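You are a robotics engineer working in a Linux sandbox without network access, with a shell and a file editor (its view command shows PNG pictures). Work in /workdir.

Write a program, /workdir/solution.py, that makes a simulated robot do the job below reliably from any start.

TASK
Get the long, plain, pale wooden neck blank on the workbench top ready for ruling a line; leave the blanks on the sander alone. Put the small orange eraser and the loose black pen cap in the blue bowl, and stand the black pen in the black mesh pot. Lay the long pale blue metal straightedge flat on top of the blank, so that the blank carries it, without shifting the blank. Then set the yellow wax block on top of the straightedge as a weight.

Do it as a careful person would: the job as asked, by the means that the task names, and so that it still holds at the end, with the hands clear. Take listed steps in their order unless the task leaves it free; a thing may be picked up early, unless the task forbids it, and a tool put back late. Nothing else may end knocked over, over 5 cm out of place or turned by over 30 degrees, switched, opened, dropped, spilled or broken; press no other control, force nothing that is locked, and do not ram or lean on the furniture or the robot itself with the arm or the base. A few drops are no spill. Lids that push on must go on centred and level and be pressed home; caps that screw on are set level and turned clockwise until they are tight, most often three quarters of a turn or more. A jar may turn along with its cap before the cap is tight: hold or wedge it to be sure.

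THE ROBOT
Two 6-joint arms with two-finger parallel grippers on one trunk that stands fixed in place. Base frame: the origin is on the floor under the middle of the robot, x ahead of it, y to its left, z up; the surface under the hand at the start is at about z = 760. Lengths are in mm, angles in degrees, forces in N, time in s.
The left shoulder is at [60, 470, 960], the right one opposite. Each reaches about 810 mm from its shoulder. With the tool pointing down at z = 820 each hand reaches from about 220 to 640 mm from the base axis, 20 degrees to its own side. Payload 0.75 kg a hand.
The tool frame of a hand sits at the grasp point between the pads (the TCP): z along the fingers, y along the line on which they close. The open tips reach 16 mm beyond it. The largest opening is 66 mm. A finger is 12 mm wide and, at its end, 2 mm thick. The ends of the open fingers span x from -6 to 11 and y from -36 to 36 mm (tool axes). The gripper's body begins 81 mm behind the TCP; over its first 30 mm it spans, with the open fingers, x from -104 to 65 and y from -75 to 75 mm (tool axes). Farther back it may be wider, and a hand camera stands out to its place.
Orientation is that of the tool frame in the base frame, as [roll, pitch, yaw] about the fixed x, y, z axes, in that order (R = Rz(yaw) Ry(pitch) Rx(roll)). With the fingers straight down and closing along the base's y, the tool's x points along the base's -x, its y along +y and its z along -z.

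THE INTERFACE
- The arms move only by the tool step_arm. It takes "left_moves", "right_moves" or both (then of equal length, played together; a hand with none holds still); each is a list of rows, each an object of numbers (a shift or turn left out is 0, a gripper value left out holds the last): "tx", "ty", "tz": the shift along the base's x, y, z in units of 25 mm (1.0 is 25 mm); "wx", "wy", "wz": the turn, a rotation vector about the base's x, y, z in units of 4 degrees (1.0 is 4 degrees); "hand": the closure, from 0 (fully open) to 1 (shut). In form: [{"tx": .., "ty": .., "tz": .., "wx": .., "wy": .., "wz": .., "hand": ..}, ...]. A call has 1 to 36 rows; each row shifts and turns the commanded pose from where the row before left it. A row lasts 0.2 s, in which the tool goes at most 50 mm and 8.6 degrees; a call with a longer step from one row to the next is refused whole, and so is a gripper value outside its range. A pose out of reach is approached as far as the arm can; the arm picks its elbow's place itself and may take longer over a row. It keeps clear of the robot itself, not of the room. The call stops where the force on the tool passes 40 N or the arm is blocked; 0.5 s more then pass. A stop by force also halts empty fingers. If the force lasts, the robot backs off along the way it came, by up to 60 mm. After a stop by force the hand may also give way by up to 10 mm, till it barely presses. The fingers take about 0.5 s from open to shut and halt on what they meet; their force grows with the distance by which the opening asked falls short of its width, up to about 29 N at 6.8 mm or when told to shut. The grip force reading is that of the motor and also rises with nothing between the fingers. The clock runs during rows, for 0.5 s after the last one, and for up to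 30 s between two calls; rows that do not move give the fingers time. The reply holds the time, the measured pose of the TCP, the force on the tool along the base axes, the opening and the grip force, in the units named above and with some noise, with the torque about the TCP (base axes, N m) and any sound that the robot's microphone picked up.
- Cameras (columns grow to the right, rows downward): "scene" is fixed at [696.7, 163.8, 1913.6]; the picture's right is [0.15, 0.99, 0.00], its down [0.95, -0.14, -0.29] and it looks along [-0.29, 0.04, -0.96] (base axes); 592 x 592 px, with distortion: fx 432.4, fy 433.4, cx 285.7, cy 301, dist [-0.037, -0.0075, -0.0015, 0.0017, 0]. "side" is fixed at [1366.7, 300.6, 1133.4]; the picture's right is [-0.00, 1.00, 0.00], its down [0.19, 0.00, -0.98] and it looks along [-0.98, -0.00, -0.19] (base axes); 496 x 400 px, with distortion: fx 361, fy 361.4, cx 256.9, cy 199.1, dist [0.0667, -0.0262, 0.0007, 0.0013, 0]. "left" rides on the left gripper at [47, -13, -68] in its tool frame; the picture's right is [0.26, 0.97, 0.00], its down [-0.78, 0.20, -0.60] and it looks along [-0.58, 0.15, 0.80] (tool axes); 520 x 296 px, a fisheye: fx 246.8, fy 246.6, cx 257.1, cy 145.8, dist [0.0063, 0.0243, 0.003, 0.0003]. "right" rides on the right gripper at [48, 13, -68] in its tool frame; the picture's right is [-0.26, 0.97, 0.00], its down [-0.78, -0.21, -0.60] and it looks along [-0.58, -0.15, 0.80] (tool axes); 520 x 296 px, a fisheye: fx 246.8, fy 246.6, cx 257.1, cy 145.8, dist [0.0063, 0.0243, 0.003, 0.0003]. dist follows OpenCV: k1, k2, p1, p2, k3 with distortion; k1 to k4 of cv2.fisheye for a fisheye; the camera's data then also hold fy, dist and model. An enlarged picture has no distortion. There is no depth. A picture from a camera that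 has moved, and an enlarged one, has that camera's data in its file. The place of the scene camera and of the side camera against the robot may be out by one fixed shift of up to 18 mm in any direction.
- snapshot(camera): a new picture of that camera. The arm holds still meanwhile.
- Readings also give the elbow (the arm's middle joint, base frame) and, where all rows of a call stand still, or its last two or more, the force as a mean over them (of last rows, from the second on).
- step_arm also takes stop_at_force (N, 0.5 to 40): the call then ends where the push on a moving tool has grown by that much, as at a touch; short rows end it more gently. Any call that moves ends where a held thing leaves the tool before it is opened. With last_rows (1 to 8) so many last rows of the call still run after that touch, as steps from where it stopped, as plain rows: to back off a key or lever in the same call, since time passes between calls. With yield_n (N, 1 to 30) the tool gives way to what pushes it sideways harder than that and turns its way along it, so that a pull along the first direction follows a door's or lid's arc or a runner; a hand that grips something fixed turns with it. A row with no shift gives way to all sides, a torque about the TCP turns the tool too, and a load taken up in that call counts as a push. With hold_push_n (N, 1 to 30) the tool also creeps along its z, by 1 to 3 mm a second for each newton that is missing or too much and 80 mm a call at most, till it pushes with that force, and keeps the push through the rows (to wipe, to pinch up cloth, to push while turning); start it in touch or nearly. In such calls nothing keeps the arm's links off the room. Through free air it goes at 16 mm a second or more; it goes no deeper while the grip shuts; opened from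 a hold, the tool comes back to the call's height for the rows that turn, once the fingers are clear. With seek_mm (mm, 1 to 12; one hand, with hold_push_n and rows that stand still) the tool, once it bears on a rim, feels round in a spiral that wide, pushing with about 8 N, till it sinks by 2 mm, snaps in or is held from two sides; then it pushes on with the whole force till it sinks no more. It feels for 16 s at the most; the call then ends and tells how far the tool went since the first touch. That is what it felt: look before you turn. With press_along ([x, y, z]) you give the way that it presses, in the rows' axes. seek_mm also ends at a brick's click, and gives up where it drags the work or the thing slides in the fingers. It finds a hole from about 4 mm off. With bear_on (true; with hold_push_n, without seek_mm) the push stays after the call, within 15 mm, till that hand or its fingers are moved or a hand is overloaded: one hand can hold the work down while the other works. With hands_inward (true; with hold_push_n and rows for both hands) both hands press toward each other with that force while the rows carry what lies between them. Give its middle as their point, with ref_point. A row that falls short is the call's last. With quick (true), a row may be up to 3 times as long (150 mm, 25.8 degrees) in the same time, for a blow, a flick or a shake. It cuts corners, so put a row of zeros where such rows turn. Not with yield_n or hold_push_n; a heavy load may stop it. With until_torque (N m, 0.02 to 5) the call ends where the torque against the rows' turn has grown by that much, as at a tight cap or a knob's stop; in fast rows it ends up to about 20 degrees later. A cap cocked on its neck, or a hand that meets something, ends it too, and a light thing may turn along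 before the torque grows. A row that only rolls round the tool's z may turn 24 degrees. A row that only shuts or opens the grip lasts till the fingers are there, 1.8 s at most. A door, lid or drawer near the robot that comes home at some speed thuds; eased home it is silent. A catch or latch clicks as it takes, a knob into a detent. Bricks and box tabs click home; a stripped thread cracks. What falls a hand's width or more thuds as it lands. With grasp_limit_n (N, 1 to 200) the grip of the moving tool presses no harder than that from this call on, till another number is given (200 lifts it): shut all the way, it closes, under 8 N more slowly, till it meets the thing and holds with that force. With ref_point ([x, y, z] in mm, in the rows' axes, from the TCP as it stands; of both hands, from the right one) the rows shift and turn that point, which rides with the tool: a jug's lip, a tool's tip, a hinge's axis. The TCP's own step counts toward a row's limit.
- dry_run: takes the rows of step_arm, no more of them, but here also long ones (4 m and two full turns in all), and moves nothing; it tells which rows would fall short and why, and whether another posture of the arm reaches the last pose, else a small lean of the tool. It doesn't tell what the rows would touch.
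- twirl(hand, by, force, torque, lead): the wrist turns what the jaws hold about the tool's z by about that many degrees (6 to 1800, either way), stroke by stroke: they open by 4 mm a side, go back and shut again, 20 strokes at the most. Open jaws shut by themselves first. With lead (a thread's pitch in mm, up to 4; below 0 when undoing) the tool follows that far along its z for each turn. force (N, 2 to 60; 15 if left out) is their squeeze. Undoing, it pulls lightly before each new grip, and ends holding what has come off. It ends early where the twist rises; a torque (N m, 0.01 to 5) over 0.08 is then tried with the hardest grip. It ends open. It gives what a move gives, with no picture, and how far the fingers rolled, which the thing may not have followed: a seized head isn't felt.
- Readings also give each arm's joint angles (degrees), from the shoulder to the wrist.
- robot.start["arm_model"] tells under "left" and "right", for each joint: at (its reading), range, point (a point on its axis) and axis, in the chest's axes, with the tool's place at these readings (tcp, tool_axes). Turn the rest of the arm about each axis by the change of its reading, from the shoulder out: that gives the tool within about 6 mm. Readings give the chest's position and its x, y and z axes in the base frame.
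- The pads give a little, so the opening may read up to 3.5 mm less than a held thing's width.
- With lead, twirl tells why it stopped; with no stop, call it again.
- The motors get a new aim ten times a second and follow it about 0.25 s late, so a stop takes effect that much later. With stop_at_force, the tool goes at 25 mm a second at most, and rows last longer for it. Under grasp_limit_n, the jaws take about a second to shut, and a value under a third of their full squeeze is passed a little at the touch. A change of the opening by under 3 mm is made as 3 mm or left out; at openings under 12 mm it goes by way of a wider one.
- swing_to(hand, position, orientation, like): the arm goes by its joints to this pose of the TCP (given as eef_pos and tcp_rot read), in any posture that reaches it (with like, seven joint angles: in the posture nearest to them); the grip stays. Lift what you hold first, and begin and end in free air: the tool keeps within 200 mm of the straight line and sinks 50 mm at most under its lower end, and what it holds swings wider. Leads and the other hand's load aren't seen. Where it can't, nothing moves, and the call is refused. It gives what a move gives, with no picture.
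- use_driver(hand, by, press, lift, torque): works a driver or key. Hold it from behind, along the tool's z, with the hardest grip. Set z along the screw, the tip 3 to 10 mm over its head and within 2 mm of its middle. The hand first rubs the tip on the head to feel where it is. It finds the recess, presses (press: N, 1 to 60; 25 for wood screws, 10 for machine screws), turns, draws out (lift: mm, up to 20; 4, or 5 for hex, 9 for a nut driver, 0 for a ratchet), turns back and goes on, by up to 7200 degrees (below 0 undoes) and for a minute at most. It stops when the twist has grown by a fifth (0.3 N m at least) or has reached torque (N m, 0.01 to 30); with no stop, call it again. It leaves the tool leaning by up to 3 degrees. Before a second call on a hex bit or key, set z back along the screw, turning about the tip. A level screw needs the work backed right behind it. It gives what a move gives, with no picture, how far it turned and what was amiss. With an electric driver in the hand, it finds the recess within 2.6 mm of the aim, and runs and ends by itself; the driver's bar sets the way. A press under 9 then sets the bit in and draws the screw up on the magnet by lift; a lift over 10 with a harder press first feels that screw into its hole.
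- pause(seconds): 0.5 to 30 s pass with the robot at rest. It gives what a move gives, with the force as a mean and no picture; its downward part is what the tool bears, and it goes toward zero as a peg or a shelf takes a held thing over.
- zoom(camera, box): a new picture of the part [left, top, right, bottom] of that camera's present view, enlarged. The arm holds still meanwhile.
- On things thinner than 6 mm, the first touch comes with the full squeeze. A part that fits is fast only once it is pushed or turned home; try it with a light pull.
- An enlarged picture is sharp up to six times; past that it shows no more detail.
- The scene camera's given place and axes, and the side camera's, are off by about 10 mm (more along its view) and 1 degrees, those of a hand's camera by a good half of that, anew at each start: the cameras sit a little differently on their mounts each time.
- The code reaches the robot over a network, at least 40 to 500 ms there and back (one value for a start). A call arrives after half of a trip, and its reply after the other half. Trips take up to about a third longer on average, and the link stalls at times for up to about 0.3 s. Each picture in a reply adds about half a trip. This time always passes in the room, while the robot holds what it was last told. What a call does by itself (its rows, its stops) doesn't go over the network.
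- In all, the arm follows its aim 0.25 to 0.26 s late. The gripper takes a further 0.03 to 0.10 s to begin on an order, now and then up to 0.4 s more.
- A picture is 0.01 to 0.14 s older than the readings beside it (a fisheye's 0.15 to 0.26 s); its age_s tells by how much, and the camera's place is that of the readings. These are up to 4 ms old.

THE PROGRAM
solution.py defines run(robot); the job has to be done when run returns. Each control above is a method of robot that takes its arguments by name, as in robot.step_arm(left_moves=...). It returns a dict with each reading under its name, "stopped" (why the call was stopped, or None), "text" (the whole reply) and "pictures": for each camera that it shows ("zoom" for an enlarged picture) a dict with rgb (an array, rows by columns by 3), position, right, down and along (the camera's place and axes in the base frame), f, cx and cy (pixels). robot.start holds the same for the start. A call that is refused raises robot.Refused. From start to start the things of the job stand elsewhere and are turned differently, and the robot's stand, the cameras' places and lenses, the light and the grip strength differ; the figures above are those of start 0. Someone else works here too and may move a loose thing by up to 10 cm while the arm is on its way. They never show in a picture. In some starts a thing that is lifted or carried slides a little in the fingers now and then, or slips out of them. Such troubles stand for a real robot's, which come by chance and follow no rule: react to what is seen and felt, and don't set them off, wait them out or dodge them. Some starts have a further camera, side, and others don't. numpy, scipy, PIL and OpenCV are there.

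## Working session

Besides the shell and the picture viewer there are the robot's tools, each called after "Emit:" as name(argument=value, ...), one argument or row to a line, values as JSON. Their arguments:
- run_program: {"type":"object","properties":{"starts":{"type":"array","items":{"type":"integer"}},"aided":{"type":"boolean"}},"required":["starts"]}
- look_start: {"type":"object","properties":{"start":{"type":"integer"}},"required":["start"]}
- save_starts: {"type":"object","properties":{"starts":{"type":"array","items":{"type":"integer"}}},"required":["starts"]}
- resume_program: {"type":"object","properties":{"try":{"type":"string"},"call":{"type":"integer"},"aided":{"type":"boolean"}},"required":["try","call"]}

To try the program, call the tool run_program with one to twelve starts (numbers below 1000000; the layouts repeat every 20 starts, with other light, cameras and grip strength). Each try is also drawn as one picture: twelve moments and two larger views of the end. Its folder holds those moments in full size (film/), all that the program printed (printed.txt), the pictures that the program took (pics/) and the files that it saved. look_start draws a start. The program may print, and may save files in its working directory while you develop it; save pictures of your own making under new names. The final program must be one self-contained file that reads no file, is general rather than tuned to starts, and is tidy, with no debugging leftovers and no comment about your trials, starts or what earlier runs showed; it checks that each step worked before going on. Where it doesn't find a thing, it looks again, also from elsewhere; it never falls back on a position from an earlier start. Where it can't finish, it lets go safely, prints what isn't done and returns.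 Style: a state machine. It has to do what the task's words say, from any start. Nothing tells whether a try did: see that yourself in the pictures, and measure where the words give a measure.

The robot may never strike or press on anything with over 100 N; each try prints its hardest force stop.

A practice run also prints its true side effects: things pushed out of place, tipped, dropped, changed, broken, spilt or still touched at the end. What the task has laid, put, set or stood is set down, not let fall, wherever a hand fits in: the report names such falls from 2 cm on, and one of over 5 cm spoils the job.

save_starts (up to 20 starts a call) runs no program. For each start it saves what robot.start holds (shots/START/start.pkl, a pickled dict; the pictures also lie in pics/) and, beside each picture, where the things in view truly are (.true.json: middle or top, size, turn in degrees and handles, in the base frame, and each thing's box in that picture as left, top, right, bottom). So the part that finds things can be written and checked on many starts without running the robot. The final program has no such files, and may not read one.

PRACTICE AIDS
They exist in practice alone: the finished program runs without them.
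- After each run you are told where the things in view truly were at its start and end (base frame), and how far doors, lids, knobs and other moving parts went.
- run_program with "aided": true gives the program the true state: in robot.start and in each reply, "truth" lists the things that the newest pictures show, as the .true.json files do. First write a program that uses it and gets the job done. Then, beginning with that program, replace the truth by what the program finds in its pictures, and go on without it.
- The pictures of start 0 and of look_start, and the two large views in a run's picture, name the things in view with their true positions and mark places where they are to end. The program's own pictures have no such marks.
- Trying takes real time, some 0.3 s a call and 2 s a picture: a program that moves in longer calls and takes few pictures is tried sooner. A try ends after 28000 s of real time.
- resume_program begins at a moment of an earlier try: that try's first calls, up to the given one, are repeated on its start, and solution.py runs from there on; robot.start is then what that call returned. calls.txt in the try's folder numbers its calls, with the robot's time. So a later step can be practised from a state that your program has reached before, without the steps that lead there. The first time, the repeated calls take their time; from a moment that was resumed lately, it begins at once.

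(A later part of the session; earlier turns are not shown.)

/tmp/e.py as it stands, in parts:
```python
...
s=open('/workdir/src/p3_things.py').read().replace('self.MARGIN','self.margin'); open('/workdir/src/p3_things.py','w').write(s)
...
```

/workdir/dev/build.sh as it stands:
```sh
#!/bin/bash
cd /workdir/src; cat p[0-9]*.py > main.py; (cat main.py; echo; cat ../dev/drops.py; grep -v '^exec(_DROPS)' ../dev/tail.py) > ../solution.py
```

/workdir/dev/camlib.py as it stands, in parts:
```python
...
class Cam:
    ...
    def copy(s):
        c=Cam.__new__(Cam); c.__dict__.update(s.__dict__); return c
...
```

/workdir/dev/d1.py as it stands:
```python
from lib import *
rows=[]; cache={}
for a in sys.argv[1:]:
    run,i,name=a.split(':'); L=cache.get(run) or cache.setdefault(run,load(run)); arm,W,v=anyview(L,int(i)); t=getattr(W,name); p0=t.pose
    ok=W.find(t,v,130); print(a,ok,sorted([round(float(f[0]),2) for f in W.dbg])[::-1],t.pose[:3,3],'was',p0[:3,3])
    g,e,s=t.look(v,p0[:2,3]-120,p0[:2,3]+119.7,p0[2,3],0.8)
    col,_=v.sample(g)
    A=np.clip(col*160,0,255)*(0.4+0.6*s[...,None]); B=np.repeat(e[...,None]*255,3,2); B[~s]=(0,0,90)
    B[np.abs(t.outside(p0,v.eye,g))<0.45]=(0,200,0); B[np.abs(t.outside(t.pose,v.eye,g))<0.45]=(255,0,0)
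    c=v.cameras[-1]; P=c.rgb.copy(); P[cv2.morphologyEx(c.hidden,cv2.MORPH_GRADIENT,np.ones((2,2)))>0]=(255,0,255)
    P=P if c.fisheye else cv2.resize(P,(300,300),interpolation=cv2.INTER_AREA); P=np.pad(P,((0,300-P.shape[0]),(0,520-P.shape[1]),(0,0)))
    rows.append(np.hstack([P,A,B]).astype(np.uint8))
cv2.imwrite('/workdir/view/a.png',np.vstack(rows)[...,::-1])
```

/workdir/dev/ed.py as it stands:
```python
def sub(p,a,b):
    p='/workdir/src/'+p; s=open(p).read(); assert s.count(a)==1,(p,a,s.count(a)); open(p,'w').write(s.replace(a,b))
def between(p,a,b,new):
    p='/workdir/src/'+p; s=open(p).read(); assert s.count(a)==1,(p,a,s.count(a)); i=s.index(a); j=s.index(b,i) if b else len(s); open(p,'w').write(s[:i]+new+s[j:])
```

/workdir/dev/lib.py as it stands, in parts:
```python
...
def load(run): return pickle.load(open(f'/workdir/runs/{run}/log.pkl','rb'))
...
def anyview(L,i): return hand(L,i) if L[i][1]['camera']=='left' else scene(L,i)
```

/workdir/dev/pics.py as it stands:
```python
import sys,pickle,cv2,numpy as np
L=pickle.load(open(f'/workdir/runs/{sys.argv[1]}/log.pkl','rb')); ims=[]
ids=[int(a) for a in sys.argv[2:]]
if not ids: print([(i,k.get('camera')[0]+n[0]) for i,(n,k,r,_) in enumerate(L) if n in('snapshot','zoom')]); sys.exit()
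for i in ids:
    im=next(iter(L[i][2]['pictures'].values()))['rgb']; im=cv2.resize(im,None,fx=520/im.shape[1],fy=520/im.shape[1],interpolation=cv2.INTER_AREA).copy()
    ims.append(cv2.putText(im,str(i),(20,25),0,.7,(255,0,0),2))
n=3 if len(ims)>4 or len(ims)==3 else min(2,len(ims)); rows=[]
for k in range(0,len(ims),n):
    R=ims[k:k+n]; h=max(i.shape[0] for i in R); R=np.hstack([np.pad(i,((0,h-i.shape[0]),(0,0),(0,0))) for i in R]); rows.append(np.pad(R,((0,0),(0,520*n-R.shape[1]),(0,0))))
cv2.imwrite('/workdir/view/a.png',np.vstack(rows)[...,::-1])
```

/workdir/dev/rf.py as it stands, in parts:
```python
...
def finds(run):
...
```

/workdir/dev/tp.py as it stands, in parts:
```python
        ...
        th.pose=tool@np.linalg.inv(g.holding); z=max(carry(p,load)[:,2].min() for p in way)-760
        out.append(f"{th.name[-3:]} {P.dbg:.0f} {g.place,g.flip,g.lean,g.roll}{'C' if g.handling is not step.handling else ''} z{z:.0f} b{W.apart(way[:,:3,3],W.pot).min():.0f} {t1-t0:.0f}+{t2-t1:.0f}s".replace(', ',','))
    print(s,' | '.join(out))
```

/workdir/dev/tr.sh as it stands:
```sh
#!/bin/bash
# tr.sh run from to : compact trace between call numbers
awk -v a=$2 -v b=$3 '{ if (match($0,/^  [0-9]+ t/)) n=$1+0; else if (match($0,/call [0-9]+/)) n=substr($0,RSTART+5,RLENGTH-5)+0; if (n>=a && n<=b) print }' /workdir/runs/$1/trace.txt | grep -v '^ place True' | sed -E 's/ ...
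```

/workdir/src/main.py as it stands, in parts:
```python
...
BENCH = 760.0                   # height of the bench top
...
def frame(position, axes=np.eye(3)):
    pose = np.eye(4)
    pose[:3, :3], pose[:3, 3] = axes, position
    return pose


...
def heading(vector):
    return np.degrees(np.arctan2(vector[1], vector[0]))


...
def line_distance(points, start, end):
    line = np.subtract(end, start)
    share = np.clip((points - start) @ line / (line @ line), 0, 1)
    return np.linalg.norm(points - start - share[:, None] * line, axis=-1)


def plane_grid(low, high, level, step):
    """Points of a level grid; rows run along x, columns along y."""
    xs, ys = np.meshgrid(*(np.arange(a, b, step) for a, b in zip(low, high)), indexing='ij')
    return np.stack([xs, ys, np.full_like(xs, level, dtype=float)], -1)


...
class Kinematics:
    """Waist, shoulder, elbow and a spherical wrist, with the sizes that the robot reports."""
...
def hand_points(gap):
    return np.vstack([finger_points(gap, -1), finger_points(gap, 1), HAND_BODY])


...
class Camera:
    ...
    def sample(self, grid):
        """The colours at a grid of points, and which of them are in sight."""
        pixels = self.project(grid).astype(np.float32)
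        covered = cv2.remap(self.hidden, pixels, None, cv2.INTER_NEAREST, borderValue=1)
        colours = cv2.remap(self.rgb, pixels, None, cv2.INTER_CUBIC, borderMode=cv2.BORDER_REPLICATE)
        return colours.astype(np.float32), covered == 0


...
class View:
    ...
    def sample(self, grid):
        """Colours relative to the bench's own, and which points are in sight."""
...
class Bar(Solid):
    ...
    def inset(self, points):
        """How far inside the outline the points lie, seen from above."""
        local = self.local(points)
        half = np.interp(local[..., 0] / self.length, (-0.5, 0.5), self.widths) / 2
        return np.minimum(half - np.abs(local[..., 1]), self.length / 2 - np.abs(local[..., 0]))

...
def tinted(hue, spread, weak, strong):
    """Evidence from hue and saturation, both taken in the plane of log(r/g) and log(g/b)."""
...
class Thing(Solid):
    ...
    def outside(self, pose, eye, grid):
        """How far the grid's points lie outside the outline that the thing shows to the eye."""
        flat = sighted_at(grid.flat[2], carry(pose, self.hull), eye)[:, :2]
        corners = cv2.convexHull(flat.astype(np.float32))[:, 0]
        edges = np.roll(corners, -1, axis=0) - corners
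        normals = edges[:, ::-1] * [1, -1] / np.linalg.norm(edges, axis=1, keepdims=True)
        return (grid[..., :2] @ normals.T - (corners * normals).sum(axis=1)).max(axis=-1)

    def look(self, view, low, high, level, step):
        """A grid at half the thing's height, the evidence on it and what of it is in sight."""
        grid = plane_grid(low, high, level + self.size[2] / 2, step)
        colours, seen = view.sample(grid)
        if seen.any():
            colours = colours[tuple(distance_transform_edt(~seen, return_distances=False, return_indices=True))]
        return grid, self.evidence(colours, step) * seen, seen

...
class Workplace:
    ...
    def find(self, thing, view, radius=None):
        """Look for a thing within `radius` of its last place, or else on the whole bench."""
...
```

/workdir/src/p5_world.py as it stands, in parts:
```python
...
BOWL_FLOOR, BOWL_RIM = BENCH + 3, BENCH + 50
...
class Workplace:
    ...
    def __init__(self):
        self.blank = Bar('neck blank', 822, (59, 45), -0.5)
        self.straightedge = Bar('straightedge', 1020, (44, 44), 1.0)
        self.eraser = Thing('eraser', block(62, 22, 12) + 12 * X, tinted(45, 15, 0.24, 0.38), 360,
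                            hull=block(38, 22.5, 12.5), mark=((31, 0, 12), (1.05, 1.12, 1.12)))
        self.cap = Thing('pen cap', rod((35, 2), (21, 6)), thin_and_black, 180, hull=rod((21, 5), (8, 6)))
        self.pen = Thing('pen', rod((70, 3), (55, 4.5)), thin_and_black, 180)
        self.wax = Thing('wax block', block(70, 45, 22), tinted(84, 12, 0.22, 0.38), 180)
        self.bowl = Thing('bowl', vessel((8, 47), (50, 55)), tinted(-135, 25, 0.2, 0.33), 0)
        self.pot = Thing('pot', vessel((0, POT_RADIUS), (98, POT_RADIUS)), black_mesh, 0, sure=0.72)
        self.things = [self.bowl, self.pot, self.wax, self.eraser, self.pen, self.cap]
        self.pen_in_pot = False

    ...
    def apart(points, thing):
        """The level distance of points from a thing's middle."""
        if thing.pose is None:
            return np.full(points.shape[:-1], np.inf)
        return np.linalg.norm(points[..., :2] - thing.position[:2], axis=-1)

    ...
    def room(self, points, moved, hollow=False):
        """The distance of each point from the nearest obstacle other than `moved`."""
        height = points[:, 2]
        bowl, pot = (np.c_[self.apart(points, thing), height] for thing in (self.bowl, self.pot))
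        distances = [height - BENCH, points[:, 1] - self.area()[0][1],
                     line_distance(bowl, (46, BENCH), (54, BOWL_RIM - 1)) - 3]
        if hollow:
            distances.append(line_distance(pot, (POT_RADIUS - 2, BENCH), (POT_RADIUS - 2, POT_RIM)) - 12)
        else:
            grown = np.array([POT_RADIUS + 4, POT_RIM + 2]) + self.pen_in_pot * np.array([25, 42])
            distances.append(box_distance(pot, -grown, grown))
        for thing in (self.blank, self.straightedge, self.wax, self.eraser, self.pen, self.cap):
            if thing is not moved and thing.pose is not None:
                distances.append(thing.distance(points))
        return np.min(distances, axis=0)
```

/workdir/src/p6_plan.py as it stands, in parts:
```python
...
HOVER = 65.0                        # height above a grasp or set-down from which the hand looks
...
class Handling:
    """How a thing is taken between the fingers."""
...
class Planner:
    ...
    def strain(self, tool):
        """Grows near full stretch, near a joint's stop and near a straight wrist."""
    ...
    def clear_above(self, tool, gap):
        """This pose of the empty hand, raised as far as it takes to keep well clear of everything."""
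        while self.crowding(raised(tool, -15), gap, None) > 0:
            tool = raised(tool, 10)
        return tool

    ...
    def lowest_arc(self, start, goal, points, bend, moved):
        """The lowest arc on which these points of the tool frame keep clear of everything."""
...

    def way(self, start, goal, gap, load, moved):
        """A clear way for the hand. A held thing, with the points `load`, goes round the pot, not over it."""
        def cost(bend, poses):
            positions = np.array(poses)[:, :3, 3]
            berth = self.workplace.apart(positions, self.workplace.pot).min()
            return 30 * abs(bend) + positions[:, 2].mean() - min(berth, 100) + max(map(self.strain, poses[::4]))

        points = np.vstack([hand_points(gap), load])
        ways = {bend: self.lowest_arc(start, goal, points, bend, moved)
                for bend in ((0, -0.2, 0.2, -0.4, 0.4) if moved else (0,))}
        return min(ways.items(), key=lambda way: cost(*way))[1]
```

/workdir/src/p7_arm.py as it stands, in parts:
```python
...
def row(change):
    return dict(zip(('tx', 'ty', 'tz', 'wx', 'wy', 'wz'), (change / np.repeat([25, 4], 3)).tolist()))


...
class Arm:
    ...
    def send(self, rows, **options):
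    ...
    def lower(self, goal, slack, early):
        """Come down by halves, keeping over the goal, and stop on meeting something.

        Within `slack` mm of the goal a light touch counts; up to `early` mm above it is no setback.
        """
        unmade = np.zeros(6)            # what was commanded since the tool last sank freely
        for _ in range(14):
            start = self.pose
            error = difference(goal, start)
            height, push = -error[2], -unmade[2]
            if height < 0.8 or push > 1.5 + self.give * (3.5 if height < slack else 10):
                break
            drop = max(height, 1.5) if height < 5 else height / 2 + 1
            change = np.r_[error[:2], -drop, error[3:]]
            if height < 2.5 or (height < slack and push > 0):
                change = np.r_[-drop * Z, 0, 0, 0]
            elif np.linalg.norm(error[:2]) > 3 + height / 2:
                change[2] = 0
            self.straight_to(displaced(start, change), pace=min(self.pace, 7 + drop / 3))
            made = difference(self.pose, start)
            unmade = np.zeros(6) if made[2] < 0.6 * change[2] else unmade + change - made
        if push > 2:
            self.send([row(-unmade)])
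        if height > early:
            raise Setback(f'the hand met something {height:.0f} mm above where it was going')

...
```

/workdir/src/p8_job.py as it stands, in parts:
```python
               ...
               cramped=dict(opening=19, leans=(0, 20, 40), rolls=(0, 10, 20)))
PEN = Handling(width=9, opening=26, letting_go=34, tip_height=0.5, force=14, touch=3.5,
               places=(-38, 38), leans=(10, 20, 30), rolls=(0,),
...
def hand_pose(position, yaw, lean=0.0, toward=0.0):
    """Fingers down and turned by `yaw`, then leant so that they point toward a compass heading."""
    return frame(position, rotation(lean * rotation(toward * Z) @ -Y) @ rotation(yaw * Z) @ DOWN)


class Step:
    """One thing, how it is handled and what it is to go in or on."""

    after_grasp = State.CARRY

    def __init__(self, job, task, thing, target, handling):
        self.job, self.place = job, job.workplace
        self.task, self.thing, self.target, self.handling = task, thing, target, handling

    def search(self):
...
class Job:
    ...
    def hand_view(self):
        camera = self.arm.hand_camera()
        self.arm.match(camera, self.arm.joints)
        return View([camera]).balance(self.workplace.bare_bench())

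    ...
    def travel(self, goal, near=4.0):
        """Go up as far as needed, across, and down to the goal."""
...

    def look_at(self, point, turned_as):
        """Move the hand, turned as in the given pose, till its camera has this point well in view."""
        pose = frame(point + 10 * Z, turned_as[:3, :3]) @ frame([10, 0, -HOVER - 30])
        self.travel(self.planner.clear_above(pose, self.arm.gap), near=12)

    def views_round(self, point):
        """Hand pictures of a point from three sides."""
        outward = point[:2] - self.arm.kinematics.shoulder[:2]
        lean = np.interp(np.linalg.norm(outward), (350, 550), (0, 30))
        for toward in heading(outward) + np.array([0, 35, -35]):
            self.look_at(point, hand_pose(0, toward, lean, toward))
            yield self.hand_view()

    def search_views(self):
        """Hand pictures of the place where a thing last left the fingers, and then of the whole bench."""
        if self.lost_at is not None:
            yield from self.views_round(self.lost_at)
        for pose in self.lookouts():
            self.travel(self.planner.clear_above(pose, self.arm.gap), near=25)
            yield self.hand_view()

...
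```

```bash
cd /workdir/dev; python3 pics.py 014_start17 | tr -d "' " | cut -c1-700; python3 d1.py 014_start17:75:eraser 014_start17:119:eraser 014_start17:55:eraser; ./tr.sh 014_start17 243 258 | cut -c1-170
```

```text
[(3,ss),(4,ss),(5,sz),(6,sz),(7,sz),(15,ls),(18,ls),(21,ls),(24,ls),(27,ls),(31,ls),(34,ls),(48,ss),(49,sz),(50,sz),(51,sz),(56,ls),(68,ss),(69,sz),(70,sz),(71,sz),(75,ls),(76,ss),(77,sz),(82,ss),(83,sz),(84,sz),(85,sz),(90,ls),(91,ss),(92,sz),(97,ss),(98,sz),(99,sz),(100,sz),(105,ls),(106,ss),(107,sz),(112,ss),(113,sz),(114,sz),(115,sz),(120,ls),(132,ls),(147,ls),(149,ls),(153,ls),(173,ss),(174,sz),(175,sz),(176,sz),(180,ls),(197,ss),(198,sz),(199,sz),(200,sz),(206,ls),(221,ss),(222,sz),(223,sz),(224,sz),(229,ls),(244,ss),(245,sz),(265,ss),(266,sz),(267,sz),(268,sz),(272,ls),(273,ss),(283,ls),(293,ls),(294,ss),(298,ls),(312,ss),(313,sz),(314,sz),(315,sz),(320,ls),(332,ls),(333,ss),(346,ls),
014_start17:75:eraser False [0.34, 0.34, 0.33] [390.21 225.91 782.  ] was [390.21 225.91 782.  ]
 243 t564 7r d [ 1 1.4 -4.2] tip [532.2 -78.6 998.6] F [-3 4 -4] gap 7.5 held [-56 -3 23] tilt 172 z[871, 1011]
 find pot scene True q[1.03 1.02 1.02 1.01] [529.9 -84.2 760 ] yaw 0.00 true [533, -80, 809] yaw 102.0 tilt 0 z[760, 858]
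SET_DOWN pen call 245 t564
 246 t568 9r d [ 0.2 -0.3 -59.6] tip [531.6 -76.1 949.2] F [-7 10 0] gap 7.5 held [-56 -3 23] tilt 173 z[821, 961]
 247 t570 8r d [ 1.4 -2.6 -34 ] tip [533.6 -79.4 917.7] F [-1 -1 -1] gap 7.5 held [-56 -3 23] tilt 173 z[789, 930]
 248 t572 8r d [ -0.5 0.6 -18.1] tip [532.9 -77 898.5] F [-2 2 0] gap 7.5 held [-56 -3 22] tilt 172 z[770, 911]
 249 t574 7r d [ 0.2 -1.7 -8.7] tip [533.5 -79.2 891.5] F [-1 -1 0] gap 7.5 held [-56 -3 23] tilt 172 z[763, 904]
 250 t576 8r d [-0.3 0.5 -5 ] tip [532.9 -80.1 891.8] F [ 3 -5 1] gap 7.5 held [-56 -3 23] tilt 172 z[763, 904]
 251 t579 7r d [-0 -0 -5] tip [533.9 -79 891 ] F [-6 11 6] gap 7.5 held [-56 -3 22] tilt 172 z[763, 903]
 252 t580 1r d [ 0.6 -0.2 9.2] tip [534.1 -79.7 892.9] F [ 2 -4 -0] gap 7.5 held [-56 -3 22] tilt 172 z[765, 905]
 lowered err [ 0.83 -0.93 8.95 -1.03 -0.84 -0.09]
 253 t581 2r d [0 0 0] tip [534.1 -79.6 892.7] F [ 0 -1 -2] gap 33.7 
 254 t583 8r d [ 0.7 0.1 65.8] tip [536.1 -80.9 945.8] F [ 8 -12 -4] gap 33.7 
 255 t586 6r d [-2 1.3 11.6] tip [534 -79.4 956.4] F [ 2 -3 -5] gap 33.7 
CHECK pen call 255 t586
 256 t587 2r d [0 0 0] tip [534.1 -79.1 957.2] F [ 2 -3 -4] gap 65.6 
 257 t589 7r d [ 0.6 0.1 42.8] tip [ 534.6 -81.8 1000.1] F [ 8 -14 -3] gap 65.6 
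 258 t596 30r d [-17.8 38.5 -46.1] tip [493.2 -42 958.7] F [-7 8 0] gap 65.6 Traceback (most recent call last):
  File "/workdir/dev/d1.py", line 4, in <module>
    run,i,name=a.split(':'); L=cache.get(run) or cache.setdefault(run,load(run)); arm,W,v=anyview(L,int(i)); t=getattr(W,name); p0=t.pose
                                                                                          ~~~~~~~^^^^^^^^^^
  File "/workdir/dev/lib.py", line 31, in anyview
    def anyview(L,i): return hand(L,i) if L[i][1]['camera']=='left' else scene(L,i)
                                          ~~~~~~~^^^^^^^^^^
KeyError: 'camera'
```

```bash
cd /workdir/dev; python3 d1.py 014_start17:75:eraser 014_start17:120:eraser 014_start17:56:eraser; ./tr.sh 014_start17 72 75 | cut -c1-170;  ./tr.sh 014_start17 259 262 | cut -c1-170; python3 - <<'EOF'
from lib import *
L=load('014_start17')
for i in (257,258,259): r=L[i][2]; print(i,r['left_joint angles'],r['left_eef_pos'],r['left_tcp_rot'],r['left_force'],len(L[i][1]['left_moves']))
print(Kinematics(L[0][2]).limits)
EOF
```

```text
014_start17:75:eraser False [0.34, 0.34, 0.33] [390.21 225.91 782.  ] was [390.21 225.91 782.  ]
014_start17:120:eraser True [0.72, 0.72, 0.67, 0.61, 0.6] [391.52 224.23 782.  ] was [390.09 225.93 782.  ]
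014_start17:56:eraser True [1.11, 1.1, 1.09, 1.09, 1.06, 1.05, 1.05] [387.56 205.2  782.  ] was [385.47 205.21 782.  ]
 72 t170 19r d [ 289.6 27 -293.3] tip [388 228.6 843.8] F [-2 2 -3] gap 40.1 
 73 t171 2r d [0 0 0] tip [388.2 228.5 843.9] F [-4 3 -2] gap 40.1 
 find eraser hand False q[0.34 0.34 0.33] [390.2 225.9 782 ] yaw -29.18 true [405, 223, 788] yaw -29.0 tilt 0 z[782, 794]
 find eraser scene False q[0.15] [390.2 225.9 782 ] yaw -29.18 true [405, 223, 788] yaw -29.0 tilt 0 z[782, 794]
!! APPROACH: the eraser is no longer where it was
 259 t598 6r d [ 3.4 -4.2 -18.4] tip [497.3 -46.4 919.3] F [-1 1 0] gap 65.6 STOP 6 (left hand): the force on the tool passed its limit at 40 N (the readings are from aft
!! CHECK: a move was stopped: STOP 6 (left hand): the force on the tool passed its limit at 40 N (the readings are from after the stop)
RECOVER pen call 259 t598
 261 t600 2r d [0 0 0] tip [496.1 -44.9 908.9] F [ 18 -22 3] gap 65.6 
 262 t602 7r d [-0.8 2.1 55.2] tip [494.2 -42.4 981.7] F [-6 8 1] gap 65.6 
257 [57.2, 42.0, 0.0, 66.8, -100.8, 23.7, -70.3] [509.6, -81.4, 1002.1] [170.0, -76.9, -23.0] [8.2, -13.6, -3.2] 7
258 [50.5, 59.0, 0.0, 13.8, -2.2, 80.0, -2.0] [488.9, -39.1, 974.5] [176.6, 27.1, 126.8] [-7.0, 7.9, 0.5] 30
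259 [50.6, 52.7, 0.0, 34.4, -2.3, 64.0, -2.1] [491.8, -43.4, 935.0] [176.3, 28.8, 126.0] [-0.8, 1.0, 0.0] 6
[[-175.  175.]
 [-104.   70.]
 [   2.  178.]
 [-175.  175.]
 [-105.  126.]
 [-175.  175.]]
```

View /workdir/view/a.png

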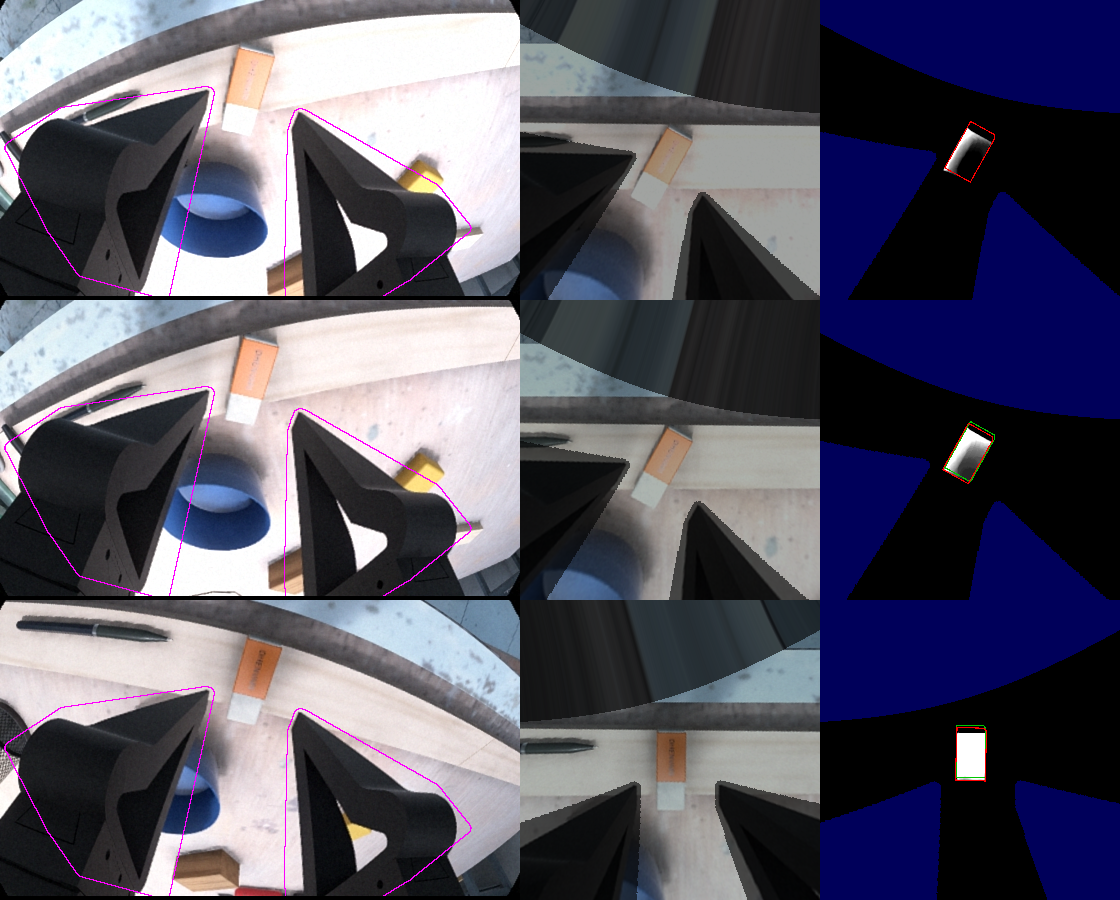

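```bash
cd /workdir/dev; ./tr.sh 014_start18 96 240 | grep -E 'find pen (s|h)|grasp|GRASP|##|!!|find bowl' | cut -c1-140 | head -40; cat rf.py
```

```text
## drop ('pen', 'CARRY', 0.74, 12) 21 31
!! CARRY: a move was stopped: test drop
 find bowl scene True q[0.9 0.89 0.89 0.86] [526.9 184.3 760 ] yaw 0.00 true [527, 188, 785] yaw -69.0 tilt 0 z[760, 810]
 find pen scene True q[0.85 0.84 0.39 0.15] [569.3 118.5 760 ] yaw 48.21 true [572, 126, 765] yaw 139.0 tilt 90 z[758, 771]
 grasp (-52, 180, 10, -20) cost 67
 find pen hand True q[0.86 0.86 0.68] [569.3 118.5 760 ] yaw 47.77 true [572, 126, 765] yaw 139.0 tilt 90 z[758, 771]
GRASP pen call 113 t294
!! GRASP: the hand met something 12 mm above where it was going
 find bowl scene True q[0.9 0.89 0.89 0.85] [528.2 184.9 760 ] yaw 0.00 true [528, 188, 785] yaw -67.0 tilt 0 z[760, 810]
 find pen scene True q[1 1 1 0.39] [569.8 118 760 ] yaw 48.21 true [572, 125, 764] yaw 139.0 tilt 90 z[758, 770]
 grasp (-52, 180, 10, -20) cost 82
 find pen hand True q[0.88 0.87 0.66] [569.8 118 760 ] yaw 47.10 true [572, 125, 764] yaw 139.0 tilt 90 z[758, 770]
GRASP pen call 134 t346
!! GRASP: the hand met something 12 mm above where it was going
 find bowl scene True q[0.89 0.89 0.89 0.86] [528.4 185.3 760 ] yaw 0.00 true [528, 189, 785] yaw -66.0 tilt 0 z[760, 810]
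 find pen scene True q[1 1 1 0.39] [570.2 118.2 760 ] yaw 48.21 true [572, 125, 764] yaw 139.0 tilt 90 z[758, 770]
 grasp (-52, 180, 10, -20) cost 84
 find pen hand True q[0.8 0.8 0.61] [573.4 121.3 760 ] yaw 46.79 true [572, 125, 764] yaw 139.0 tilt 90 z[758, 770]
GRASP pen call 155 t397
!! GRASP: the hand met something 13 mm above where it was going
 find bowl scene True q[0.89 0.89 0.89 0.86] [528.1 187.6 760 ] yaw 0.00 true [528, 189, 785] yaw -66.0 tilt 0 z[760, 810]
 find pen scene True q[0.99 0.99 0.99 0.38] [570.5 118.6 760 ] yaw 48.35 true [572, 125, 764] yaw 139.0 tilt 90 z[758, 770]
 grasp (52, 180, 10, -20) cost 101
 find pen hand True q[0.82 0.8 0.44] [570.8 117.9 760 ] yaw 50.00 true [572, 125, 764] yaw 139.0 tilt 90 z[758, 770]
GRASP pen call 176 t450
!! GRASP: the hand met something 25 mm above where it was going
 find bowl scene True q[0.89 0.89 0.89 0.85] [525.6 188.2 760 ] yaw 0.00 true [524, 192, 785] yaw -67.0 tilt 0 z[760, 810]
 find pen scene True q[1 1 0.99 0.38] [569.8 117.8 760 ] yaw 48.21 true [572, 125, 764] yaw 139.0 tilt 90 z[758, 770]
 grasp (52, 0, -10, -20) cost 111
 find pen hand True q[0.88 0.87 0.69] [568 118 760] yaw 47.10 true [572, 125, 764] yaw 139.0 tilt 90 z[758, 770]
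GRASP pen call 195 t501
!! GRASP: the hand met something 24 mm above where it was going
 find bowl scene True q[0.87 0.87 0.87 0.87] [519.2 192.7 760 ] yaw 0.00 true [519, 197, 785] yaw -60.0 tilt 0 z[760, 810]
 find pen scene True q[1 1 1 0.39] [569.8 117.8 760 ] yaw 48.21 true [572, 125, 764] yaw 139.0 tilt 90 z[758, 770]
 grasp (-52, 180, 10, -20) cost 98
 find pen hand True q[0.97 0.96 0.71] [571.2 121.8 760 ] yaw 49.33 true [572, 125, 764] yaw 139.0 tilt 90 z[758, 770]
GRASP pen call 214 t548
"""replay all near finds of logged runs"""
from lib import *
import re
N={'eraser':'eraser','pen cap':'pen cap','pen':'ballpoint pen','wax block':'wax block','bowl':'parts bowl','pot':'pen pot'}
def finds(run):
    L=load(run); lines=open(f'/workdir/runs/{run}/trace.txt').read().splitlines(); n=0; used=0; out=[]; st=''; last=None
    for l in lines:
        m=re.match(r'  (\d+) t',l); m2=re.match(r'([A-Z_]+) .*call (\d+)',l)
        if m: n=int(m[1]); last=None
        if m2: st=m2[1]; n=int(m2[2])
        m=re.match(r' find (.*) (hand|scene) (True|False).* true \[(.*)\] yaw',l)
        if m and st not in('CALIBRATE','SURVEY','RECOVER'):
            cam='left' if m[2]=='hand' else 'scene'
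            i=last[1] if last and last[0]==cam else next(k for k in range(n+1,len(L)) if L[k][0]=='snapshot' and L[k][1]['camera']==cam)
            last=(cam,i); out.append((i,st,m[1],np.array(eval(m[4]))))
    return L,out
if __name__=='__main__':
  for run in sys.argv[1:]:
    L,F=finds(run); o=[]; seen=set()
    for i,st,name,tr in F[:26]:
        arm,W,v=anyview(L,i); t=next(t for t in W.things if t.name==name)
        if t.pose is None: continue
        p0=t.position.copy(); ok=W.find(t,v,130); f=sorted(W.dbg,key=lambda f:-f[0]) or [(0,t.pose)]; b=f[0][1][:2,3]
        other=max([q for q,p in f if np.linalg.norm(p[:2,3]-b)>15],default=0)
        o.append(f"{i}{st[0:2]} {name[:5]}{'h' if v.cameras[0].fisheye else 's'} {f[0][0]:.2f}/{other:.2f}{'' if ok else 'X'} d({b[0]-p0[0]:.0f},{b[1]-p0[1]:.0f}) e({b[0]-tr[0]:.0f},{b[1]-tr[1]:.0f})")
    print(run,' | '.join(o))
```

```bash
cd /workdir/dev; python3 - <<'EOF'
from lib import *
L=load('014_start8'); ids=[i for i,(n,k,r,_) in enumerate(L) if n=='snapshot' and 90<i<150]
print([(i,L[i][1]['camera']) for i in ids])
rows=[]
for i in ids[:8]:
    arm,W,v=anyview(L,i); g=plane_grid((300,20),(440,200),766,0.6); c,s=v.sample(g); A=np.clip(c*170,0,255)*(0.4+0.6*s[...,None]); rows.append(cv2.putText(A.astype(np.uint8).copy(),str(i),(5,20),0,.6,(255,0,0),2))
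while len(rows)%4: rows.append(rows[0]*0)
cv2.imwrite('/workdir/view/a.png',np.vstack([np.hstack(rows[k:k+4]) for k in range(0,len(rows),4)])[...,::-1])
EOF
```

```text
[(108, 'scene'), (114, 'left'), (117, 'left'), (120, 'left'), (123, 'left'), (126, 'left'), (129, 'left'), (132, 'left'), (135, 'left'), (140, 'scene'), (146, 'left'), (149, 'left')]
```

View /workdir/view/a.png

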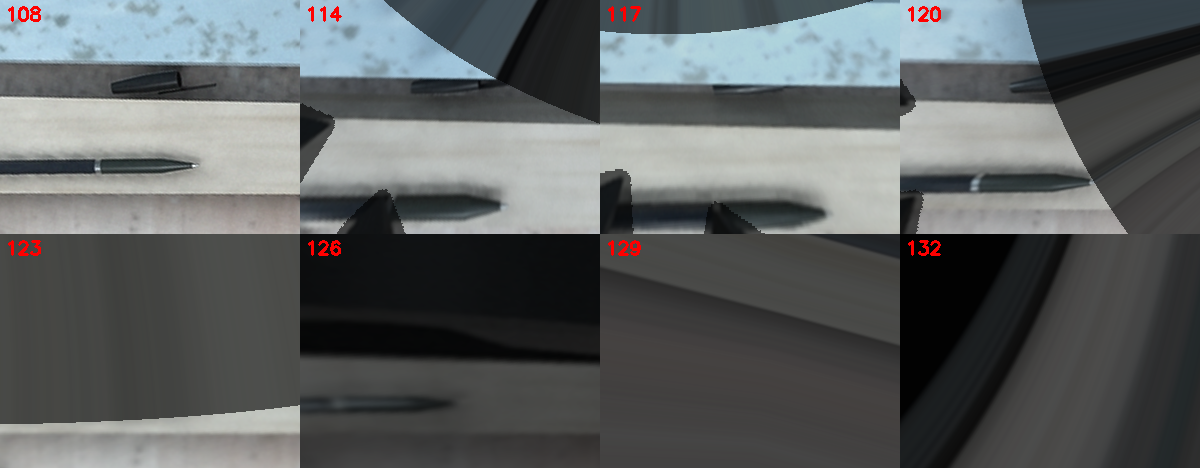

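```bash
cd /workdir/dev; cat > a_.py <<'EOF'
from rf import *
import glob,os
R={'eraser':[], 'wax block':[], 'bowl':[]}
for run in sorted(os.path.basename(p) for p in glob.glob('../runs/01[1-4]*'))[int(sys.argv[1])::2]:
    L,F=finds(run)
    for i,st,name,tr in F:
        if name not in R: continue
        arm,W,v=anyview(L,i); t=next(t for t in W.things if t.name==name); p=L[i+1+(not v.cameras[0].fisheye)][3]['poses'][name]
        if p is None: continue
        g,e,s=t.look(v,p[:2,3]-60,p[:2,3]+60,p[2,3],1.5); c,_=v.sample(g); m=(t.outside(p,v.eye,g)<-3)&s
        if m.sum()<40: continue
        l=np.log(cv2.GaussianBlur(c,(0,0),.8)); ch=[l[...,0]-l[...,1],l[...,1]-l[...,2]]; h=heading(ch)[m]; sat=np.hypot(*ch)[m]
        bg=(t.outside(p,v.eye,g)>6)&s
        R[name].append((round(float(e[m].mean()),2),run[2:].replace('_start','_'),i,*np.percentile(h,[25,75]).round().astype(int).tolist(),*np.percentile(sat,[25,75]).round(2).astype(float).round(2).tolist(),int(max(v.white))))
for n,r in R.items():
    r.sort(); print(n,len(r),r[:5])
EOF
python3 a_.py 0 > o1.txt & python3 a_.py 1 > o3.txt; wait; cat o1.txt o3.txt
```

```text
eraser 40 [(0.21, '4_17', 75, 40, 51, 0.2, 0.29, 253), (0.26, '4_17', 105, 42, 52, 0.2, 0.31, 253), (0.32, '4_15', 109, 26, 30, 0.2, 0.29, 229), (0.33, '4_17', 90, 44, 51, 0.22, 0.32, 250), (0.35, '1_24', 56, 23, 32, 0.19, 0.31, 221)]
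wax block 21 [(0.96, '2_7', 244, 81, 81, 0.66, 0.69, 173), (0.96, '4_17', 346, 75, 80, 0.55, 0.61, 254), (0.98, '1_22', 160, 81, 81, 0.66, 0.67, 159), (0.98, '1_22', 213, 81, 81, 0.6, 0.65, 188), (0.98, '1_26', 242, 80, 81, 0.64, 0.68, 184)]
bowl 46 [(0.71, '1_24', 87, -139, -126, 0.37, 0.72, 212), (0.72, '1_24', 101, -137, -125, 0.29, 0.68, 220), (0.72, '2_2', 92, -135, -127, 0.28, 0.7, 245), (0.74, '2_4', 81, -136, -126, 0.34, 0.69, 254), (0.74, '2_4', 94, -135, -127, 0.3, 0.7, 235)]
eraser 34 [(0.48, '1_31', 75, 28, 34, 0.21, 0.32, 194), (0.68, '3_12', 62, 53, 58, 0.06, 0.91, 222), (0.73, '3_12', 118, 34, 39, 0.25, 0.4, 216), (0.76, '4_14', 77, 26, 35, 0.28, 0.43, 211), (0.77, '1_28', 57, 26, 34, 0.29, 0.39, 189)]
wax block 29 [(0.97, '3_10', 243, 81, 81, 0.63, 0.67, 212), (0.97, '3_12', 335, 80, 81, 0.64, 0.68, 221), (0.98, '4_16', 278, 80, 81, 0.66, 0.68, 185), (0.99, '1_25', 256, 81, 81, 0.65, 0.7, 190), (0.99, '1_31', 196, 80, 80, 0.59, 0.65, 207)]
bowl 39 [(0.72, '2_3', 116, -135, -128, 0.27, 0.74, 200), (0.73, '4_16', 126, -139, -131, 0.35, 0.75, 182), (0.74, '2_3', 99, -136, -126, 0.32, 0.69, 186), (0.75, '1_23', 90, -139, -132, 0.3, 0.73, 172), (0.75, '3_10', 95, -139, -128, 0.36, 0.77, 200)]
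```

```bash
cd /workdir/dev; cat > a_.py <<'EOF'
from rf import *
import glob,os
V={'old':tinted(45,15,.24,.38),'a':tinted(40,17,.17,.28),'b':tinted(40,17,.13,.22)}
R={k:[] for k in V}
for run in sorted(os.path.basename(p) for p in glob.glob('../runs/01[1-4]*'))[int(sys.argv[1])::2]:
    L,F=finds(run); jobs=[(i,130) for i,st,name,tr in F if name=='eraser']
    sv=[i for i,(n,k,r,_) in enumerate(L) if n=='snapshot' and i>10 and i+3<len(L) and L[i+3][0]=='zoom' and L[i+1][0]=='zoom']
    jobs+=[(i,None) for i in (sv[:1]+sv[-1:])]
    for i,rad in jobs:
        for k,ev in V.items():
            if k=='old': arm,W,v=anyview(L,i); t=W.eraser; p0=t.pose
            if p0 is None: continue
            t.pose=p0; t.evidence=ev; W.find(t,v,rad); f=sorted(W.dbg,key=lambda f:-f[0]) or [(0,t.pose)]; b=f[0][1][:2,3]
            other=max([q for q,p in f if np.linalg.norm(p[:2,3]-b)>25],default=0)
            if k=='old': b0=b
            R[k].append((round(float(f[0][0]),2),round(float(other),2),round(float(np.linalg.norm(b-b0)),1),run[2:].replace('_start','_')+f':{i}'))
for k,r in R.items():
    print(k,len(r),'mean',np.mean([x[0] for x in r]).round(2),'\n low',[(x[0],x[3]) for x in sorted(r)[:6]],'\n other',[(x[1],x[3]) for x in sorted(r,key=lambda x:-x[1])[:5]],'\n shift',[(x[2],x[3]) for x in sorted(r,key=lambda x:-x[2])[:5]])
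EOF
python3 a_.py 0 > o1.txt & python3 a_.py 1 > o3.txt; wait; cat o1.txt o3.txt
```

```text
old 68 mean 0.88 
 low [(0.15, '4_17:106'), (0.15, '4_17:76'), (0.15, '4_17:91'), (0.17, '1_24:59'), (0.34, '4_17:75'), (0.41, '4_17:105')] 
 other [(0.42, '1_24:56'), (0.38, '1_24:144'), (0.37, '1_30:131'), (0.35, '1_30:249'), (0.35, '2_4:58')] 
 shift [(0.0, '1_22:32'), (0.0, '1_22:55'), (0.0, '1_22:160'), (0.0, '1_22:84'), (0.0, '1_22:365')]
a 68 mean 0.97 
 low [(0.15, '4_17:106'), (0.15, '4_17:76'), (0.15, '4_17:91'), (0.17, '1_24:59'), (0.76, '4_17:348'), (0.83, '4_17:75')] 
 other [(0.63, '3_8:80'), (0.48, '1_24:56'), (0.48, '1_24:65'), (0.46, '1_24:144'), (0.46, '1_24:208')] 
 shift [(25.7, '4_17:75'), (25.2, '4_17:105'), (8.5, '4_17:34'), (7.5, '4_17:31'), (1.6, '1_30:131')]
b 68 mean 0.98 
 low [(0.15, '4_17:106'), (0.15, '4_17:76'), (0.15, '4_17:91'), (0.17, '1_24:59'), (0.77, '4_17:348'), (0.88, '4_15:112')] 
 other [(0.62, '3_8:80'), (0.48, '1_24:65'), (0.47, '1_24:56'), (0.47, '1_24:144'), (0.47, '1_24:208')] 
 shift [(26.1, '4_17:75'), (25.5, '4_17:105'), (17.7, '4_17:34'), (16.9, '4_17:31'), (2.1, '4_17:90')]
old 56 mean 0.96 
 low [(0.42, '3_12:337'), (0.6, '1_31:198'), (0.63, '1_31:75'), (0.72, '3_12:62'), (0.74, '1_25:109'), (0.75, '3_12:46')] 
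 other [(0.68, '3_12:118'), (0.5, '1_25:58'), (0.36, '3_12:337'), (0.34, '1_25:258'), (0.32, '1_25:109')] 
 shift [(0.0, '1_23:33'), (0.0, '1_23:57'), (0.0, '1_23:185'), (0.0, '1_23:185'), (0.0, '1_25:31')]
a 56 mean 1.0 
 low [(0.62, '3_12:337'), (0.73, '3_12:62'), (0.76, '3_12:46'), (0.83, '3_12:67'), (0.86, '3_12:82'), (0.88, '3_12:53')] 
 other [(0.77, '3_12:118'), (0.56, '1_25:58'), (0.47, '3_12:46'), (0.46, '3_12:337'), (0.43, '1_31:44')] 
 shift [(1.3, '3_12:46'), (1.2, '3_12:118'), (1.2, '3_12:337'), (1.0, '1_25:31'), (1.0, '1_31:198')]
b 56 mean 1.0 
 low [(0.66, '3_12:337'), (0.75, '3_12:46'), (0.76, '3_12:62'), (0.81, '3_12:67'), (0.84, '3_12:82'), (0.85, '3_12:53')] 
 other [(0.73, '3_12:118'), (0.53, '1_25:58'), (0.47, '3_12:46'), (0.46, '3_12:337'), (0.44, '1_31:44')] 
 shift [(5.7, '3_12:62'), (2.2, '3_12:337'), (1.5, '3_12:67'), (1.3, '3_12:46'), (1.2, '1_23:57')]
```

```bash
cd /workdir/dev; cat > e_.py <<'EOF'
from ed import *
sub('p5_world.py',"tinted(45, 15, 0.24, 0.38)","tinted(40, 17, 0.17, 0.28)")
sub('p5_world.py',"""                     line_distance(bowl, (46, BENCH), (54, BOWL_RIM - 1)) - 3]
""","""                     *(line_distance(bowl, (foot, BENCH), (54, BOWL_RIM - 1)) - 3 for foot in (46, 54))]
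""")
sub('p7_arm.py',"> 3 + height / 2:","> 3 + height / 5:")
sub('p7_arm.py',"self.send([row(-unmade)])","self.send([row(np.r_[Z, 0, 0, 0] - unmade)])")
P='p8_job.py'
sub(P,"PEN = Handling(width=9, opening=26,","PEN = Handling(width=9, opening=23,")
between(P,"    def look_at(self, point, turned_as):","    def search_views",'''    def look_at(self, point, turned_as):
        self.travel(self.planner.clear_above(viewing(point, turned_as), self.arm.gap), near=12)

    def views_round(self, point):
        """Hand pictures of a point from three sides."""
        for toward in heading(point - self.arm.kinematics.shoulder) + np.array([0, 35, -35]):
            leant = {lean: hand_pose(0, toward, lean, toward) for lean in range(0, 51, 10)}
            best = min(leant, key=lambda lean: self.planner.strain(viewing(point, leant[lean])) + abs(lean - 30) / 9)
            self.look_at(point, leant[best])
            yield self.hand_view()

''')
sub(P,'''class Step:
''','''def viewing(point, turned_as):
    """The hand, turned as in the given pose, placed so that its camera has the point well in view."""
    return frame(point + 10 * Z, turned_as[:3, :3]) @ frame([10, 0, -HOVER - 30])


class Step:
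''')
between('p6_plan.py',"    def way(self",None,'''    def way(self, start, goal, gap, load, moved):
        """A clear way for the hand and for the held thing `moved`, of which `load` are points.

        A thing is carried low, round the pot and not over the gap between the bars.
        """
        def cost(bend, poses):
            place, positions = self.workplace, np.array(poses)[:, :3, 3]
            from_pot = np.minimum(place.apart(positions, place.pot).min(), 100)
            from_gap = np.minimum(-place.straightedge.inset(positions).max(), 40)
            return (30 * abs(bend) + positions[:, 2].mean() - from_pot - 3 * from_gap
                    + max(map(self.strain, poses[::4])))

        points = np.vstack([hand_points(gap), load])
        bends = np.linspace(-0.4, 0.4, 9) if moved else [0.0]
        ways = {bend: self.lowest_arc(start, goal, points, bend, moved) for bend in bends}
        return ways[min(ways, key=lambda bend: cost(bend, ways[bend]))]


''')
EOF
python3 e_.py; ./build.sh; sed -i "s/b{W.apart(way\[:,:3,3\],W.pot).min():.0f}/b{W.apart(way[:,:3,3],W.pot).min():.0f} g{-W.straightedge.inset(way[:,:3,3]).max():.0f}/" tp.py; python3 tp.py 8 18 11 10 & python3 d1.py 014_start17:34:eraser 013_start8:80:eraser 013_start12:118:eraser; wait
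```

```text
014_start17:34:eraser True [0.94, 0.94, 0.94, 0.93, 0.92, 0.92, 0.7] [373.93 208.36 782.  ] was [366.42 208.29 782.  ]
013_start8:80:eraser True [1.09, 1.09, 1.07, 0.63, 0.63, 0.6, 0.6] [574.76 140.01 763.  ] was [578.46 137.38 776.59]
013_start12:118:eraser True [1.02, 1.02, 1.01, 0.77, 0.77, 0.77, 0.77] [569.65 150.5  763.  ] was [574.54 154.31 768.78]
8 ser 5 (8,0,-20,0) z87 b177 g40 9+0s | cap 20 (0,180,-10,-10) z89 b108 g27 4+1s | pen 1 (38,180,20,0) z118 b13 g38 4+0s | ock 0 (0,0,0,0) z79 b292 g-22 0+0s
18 ser 1 (8,0,0,0) z87 b174 g46 2+0s | cap 7 (0,0,-20,-10) z89 b111 g28 3+0s | pen 1 (38,180,20,0) z118 b13 g38 4+0s | ock 0 (0,180,0,0) z79 b341 g-22 0+0s
11 ser 5 (8,0,-20,0) z87 b271 g40 10+0s | cap 15 (0,180,-30,-10) z89 b130 g22 5+0s | pen 3 (38,180,20,0) z118 b21 g38 11+0s | ock 0 (0,180,0,0) z79 b432 g-22 0+0s
10 ser 1 (8,0,0,0) z87 b184 g46 2+0s | cap 2 (0,0,0,0) z87 b118 g34 3+0s | pen 1 (-38,180,-10,0) z118 b13 g34 4+0s | ock 1 (0,180,0,0) z79 b362 g-22 0+0s
```

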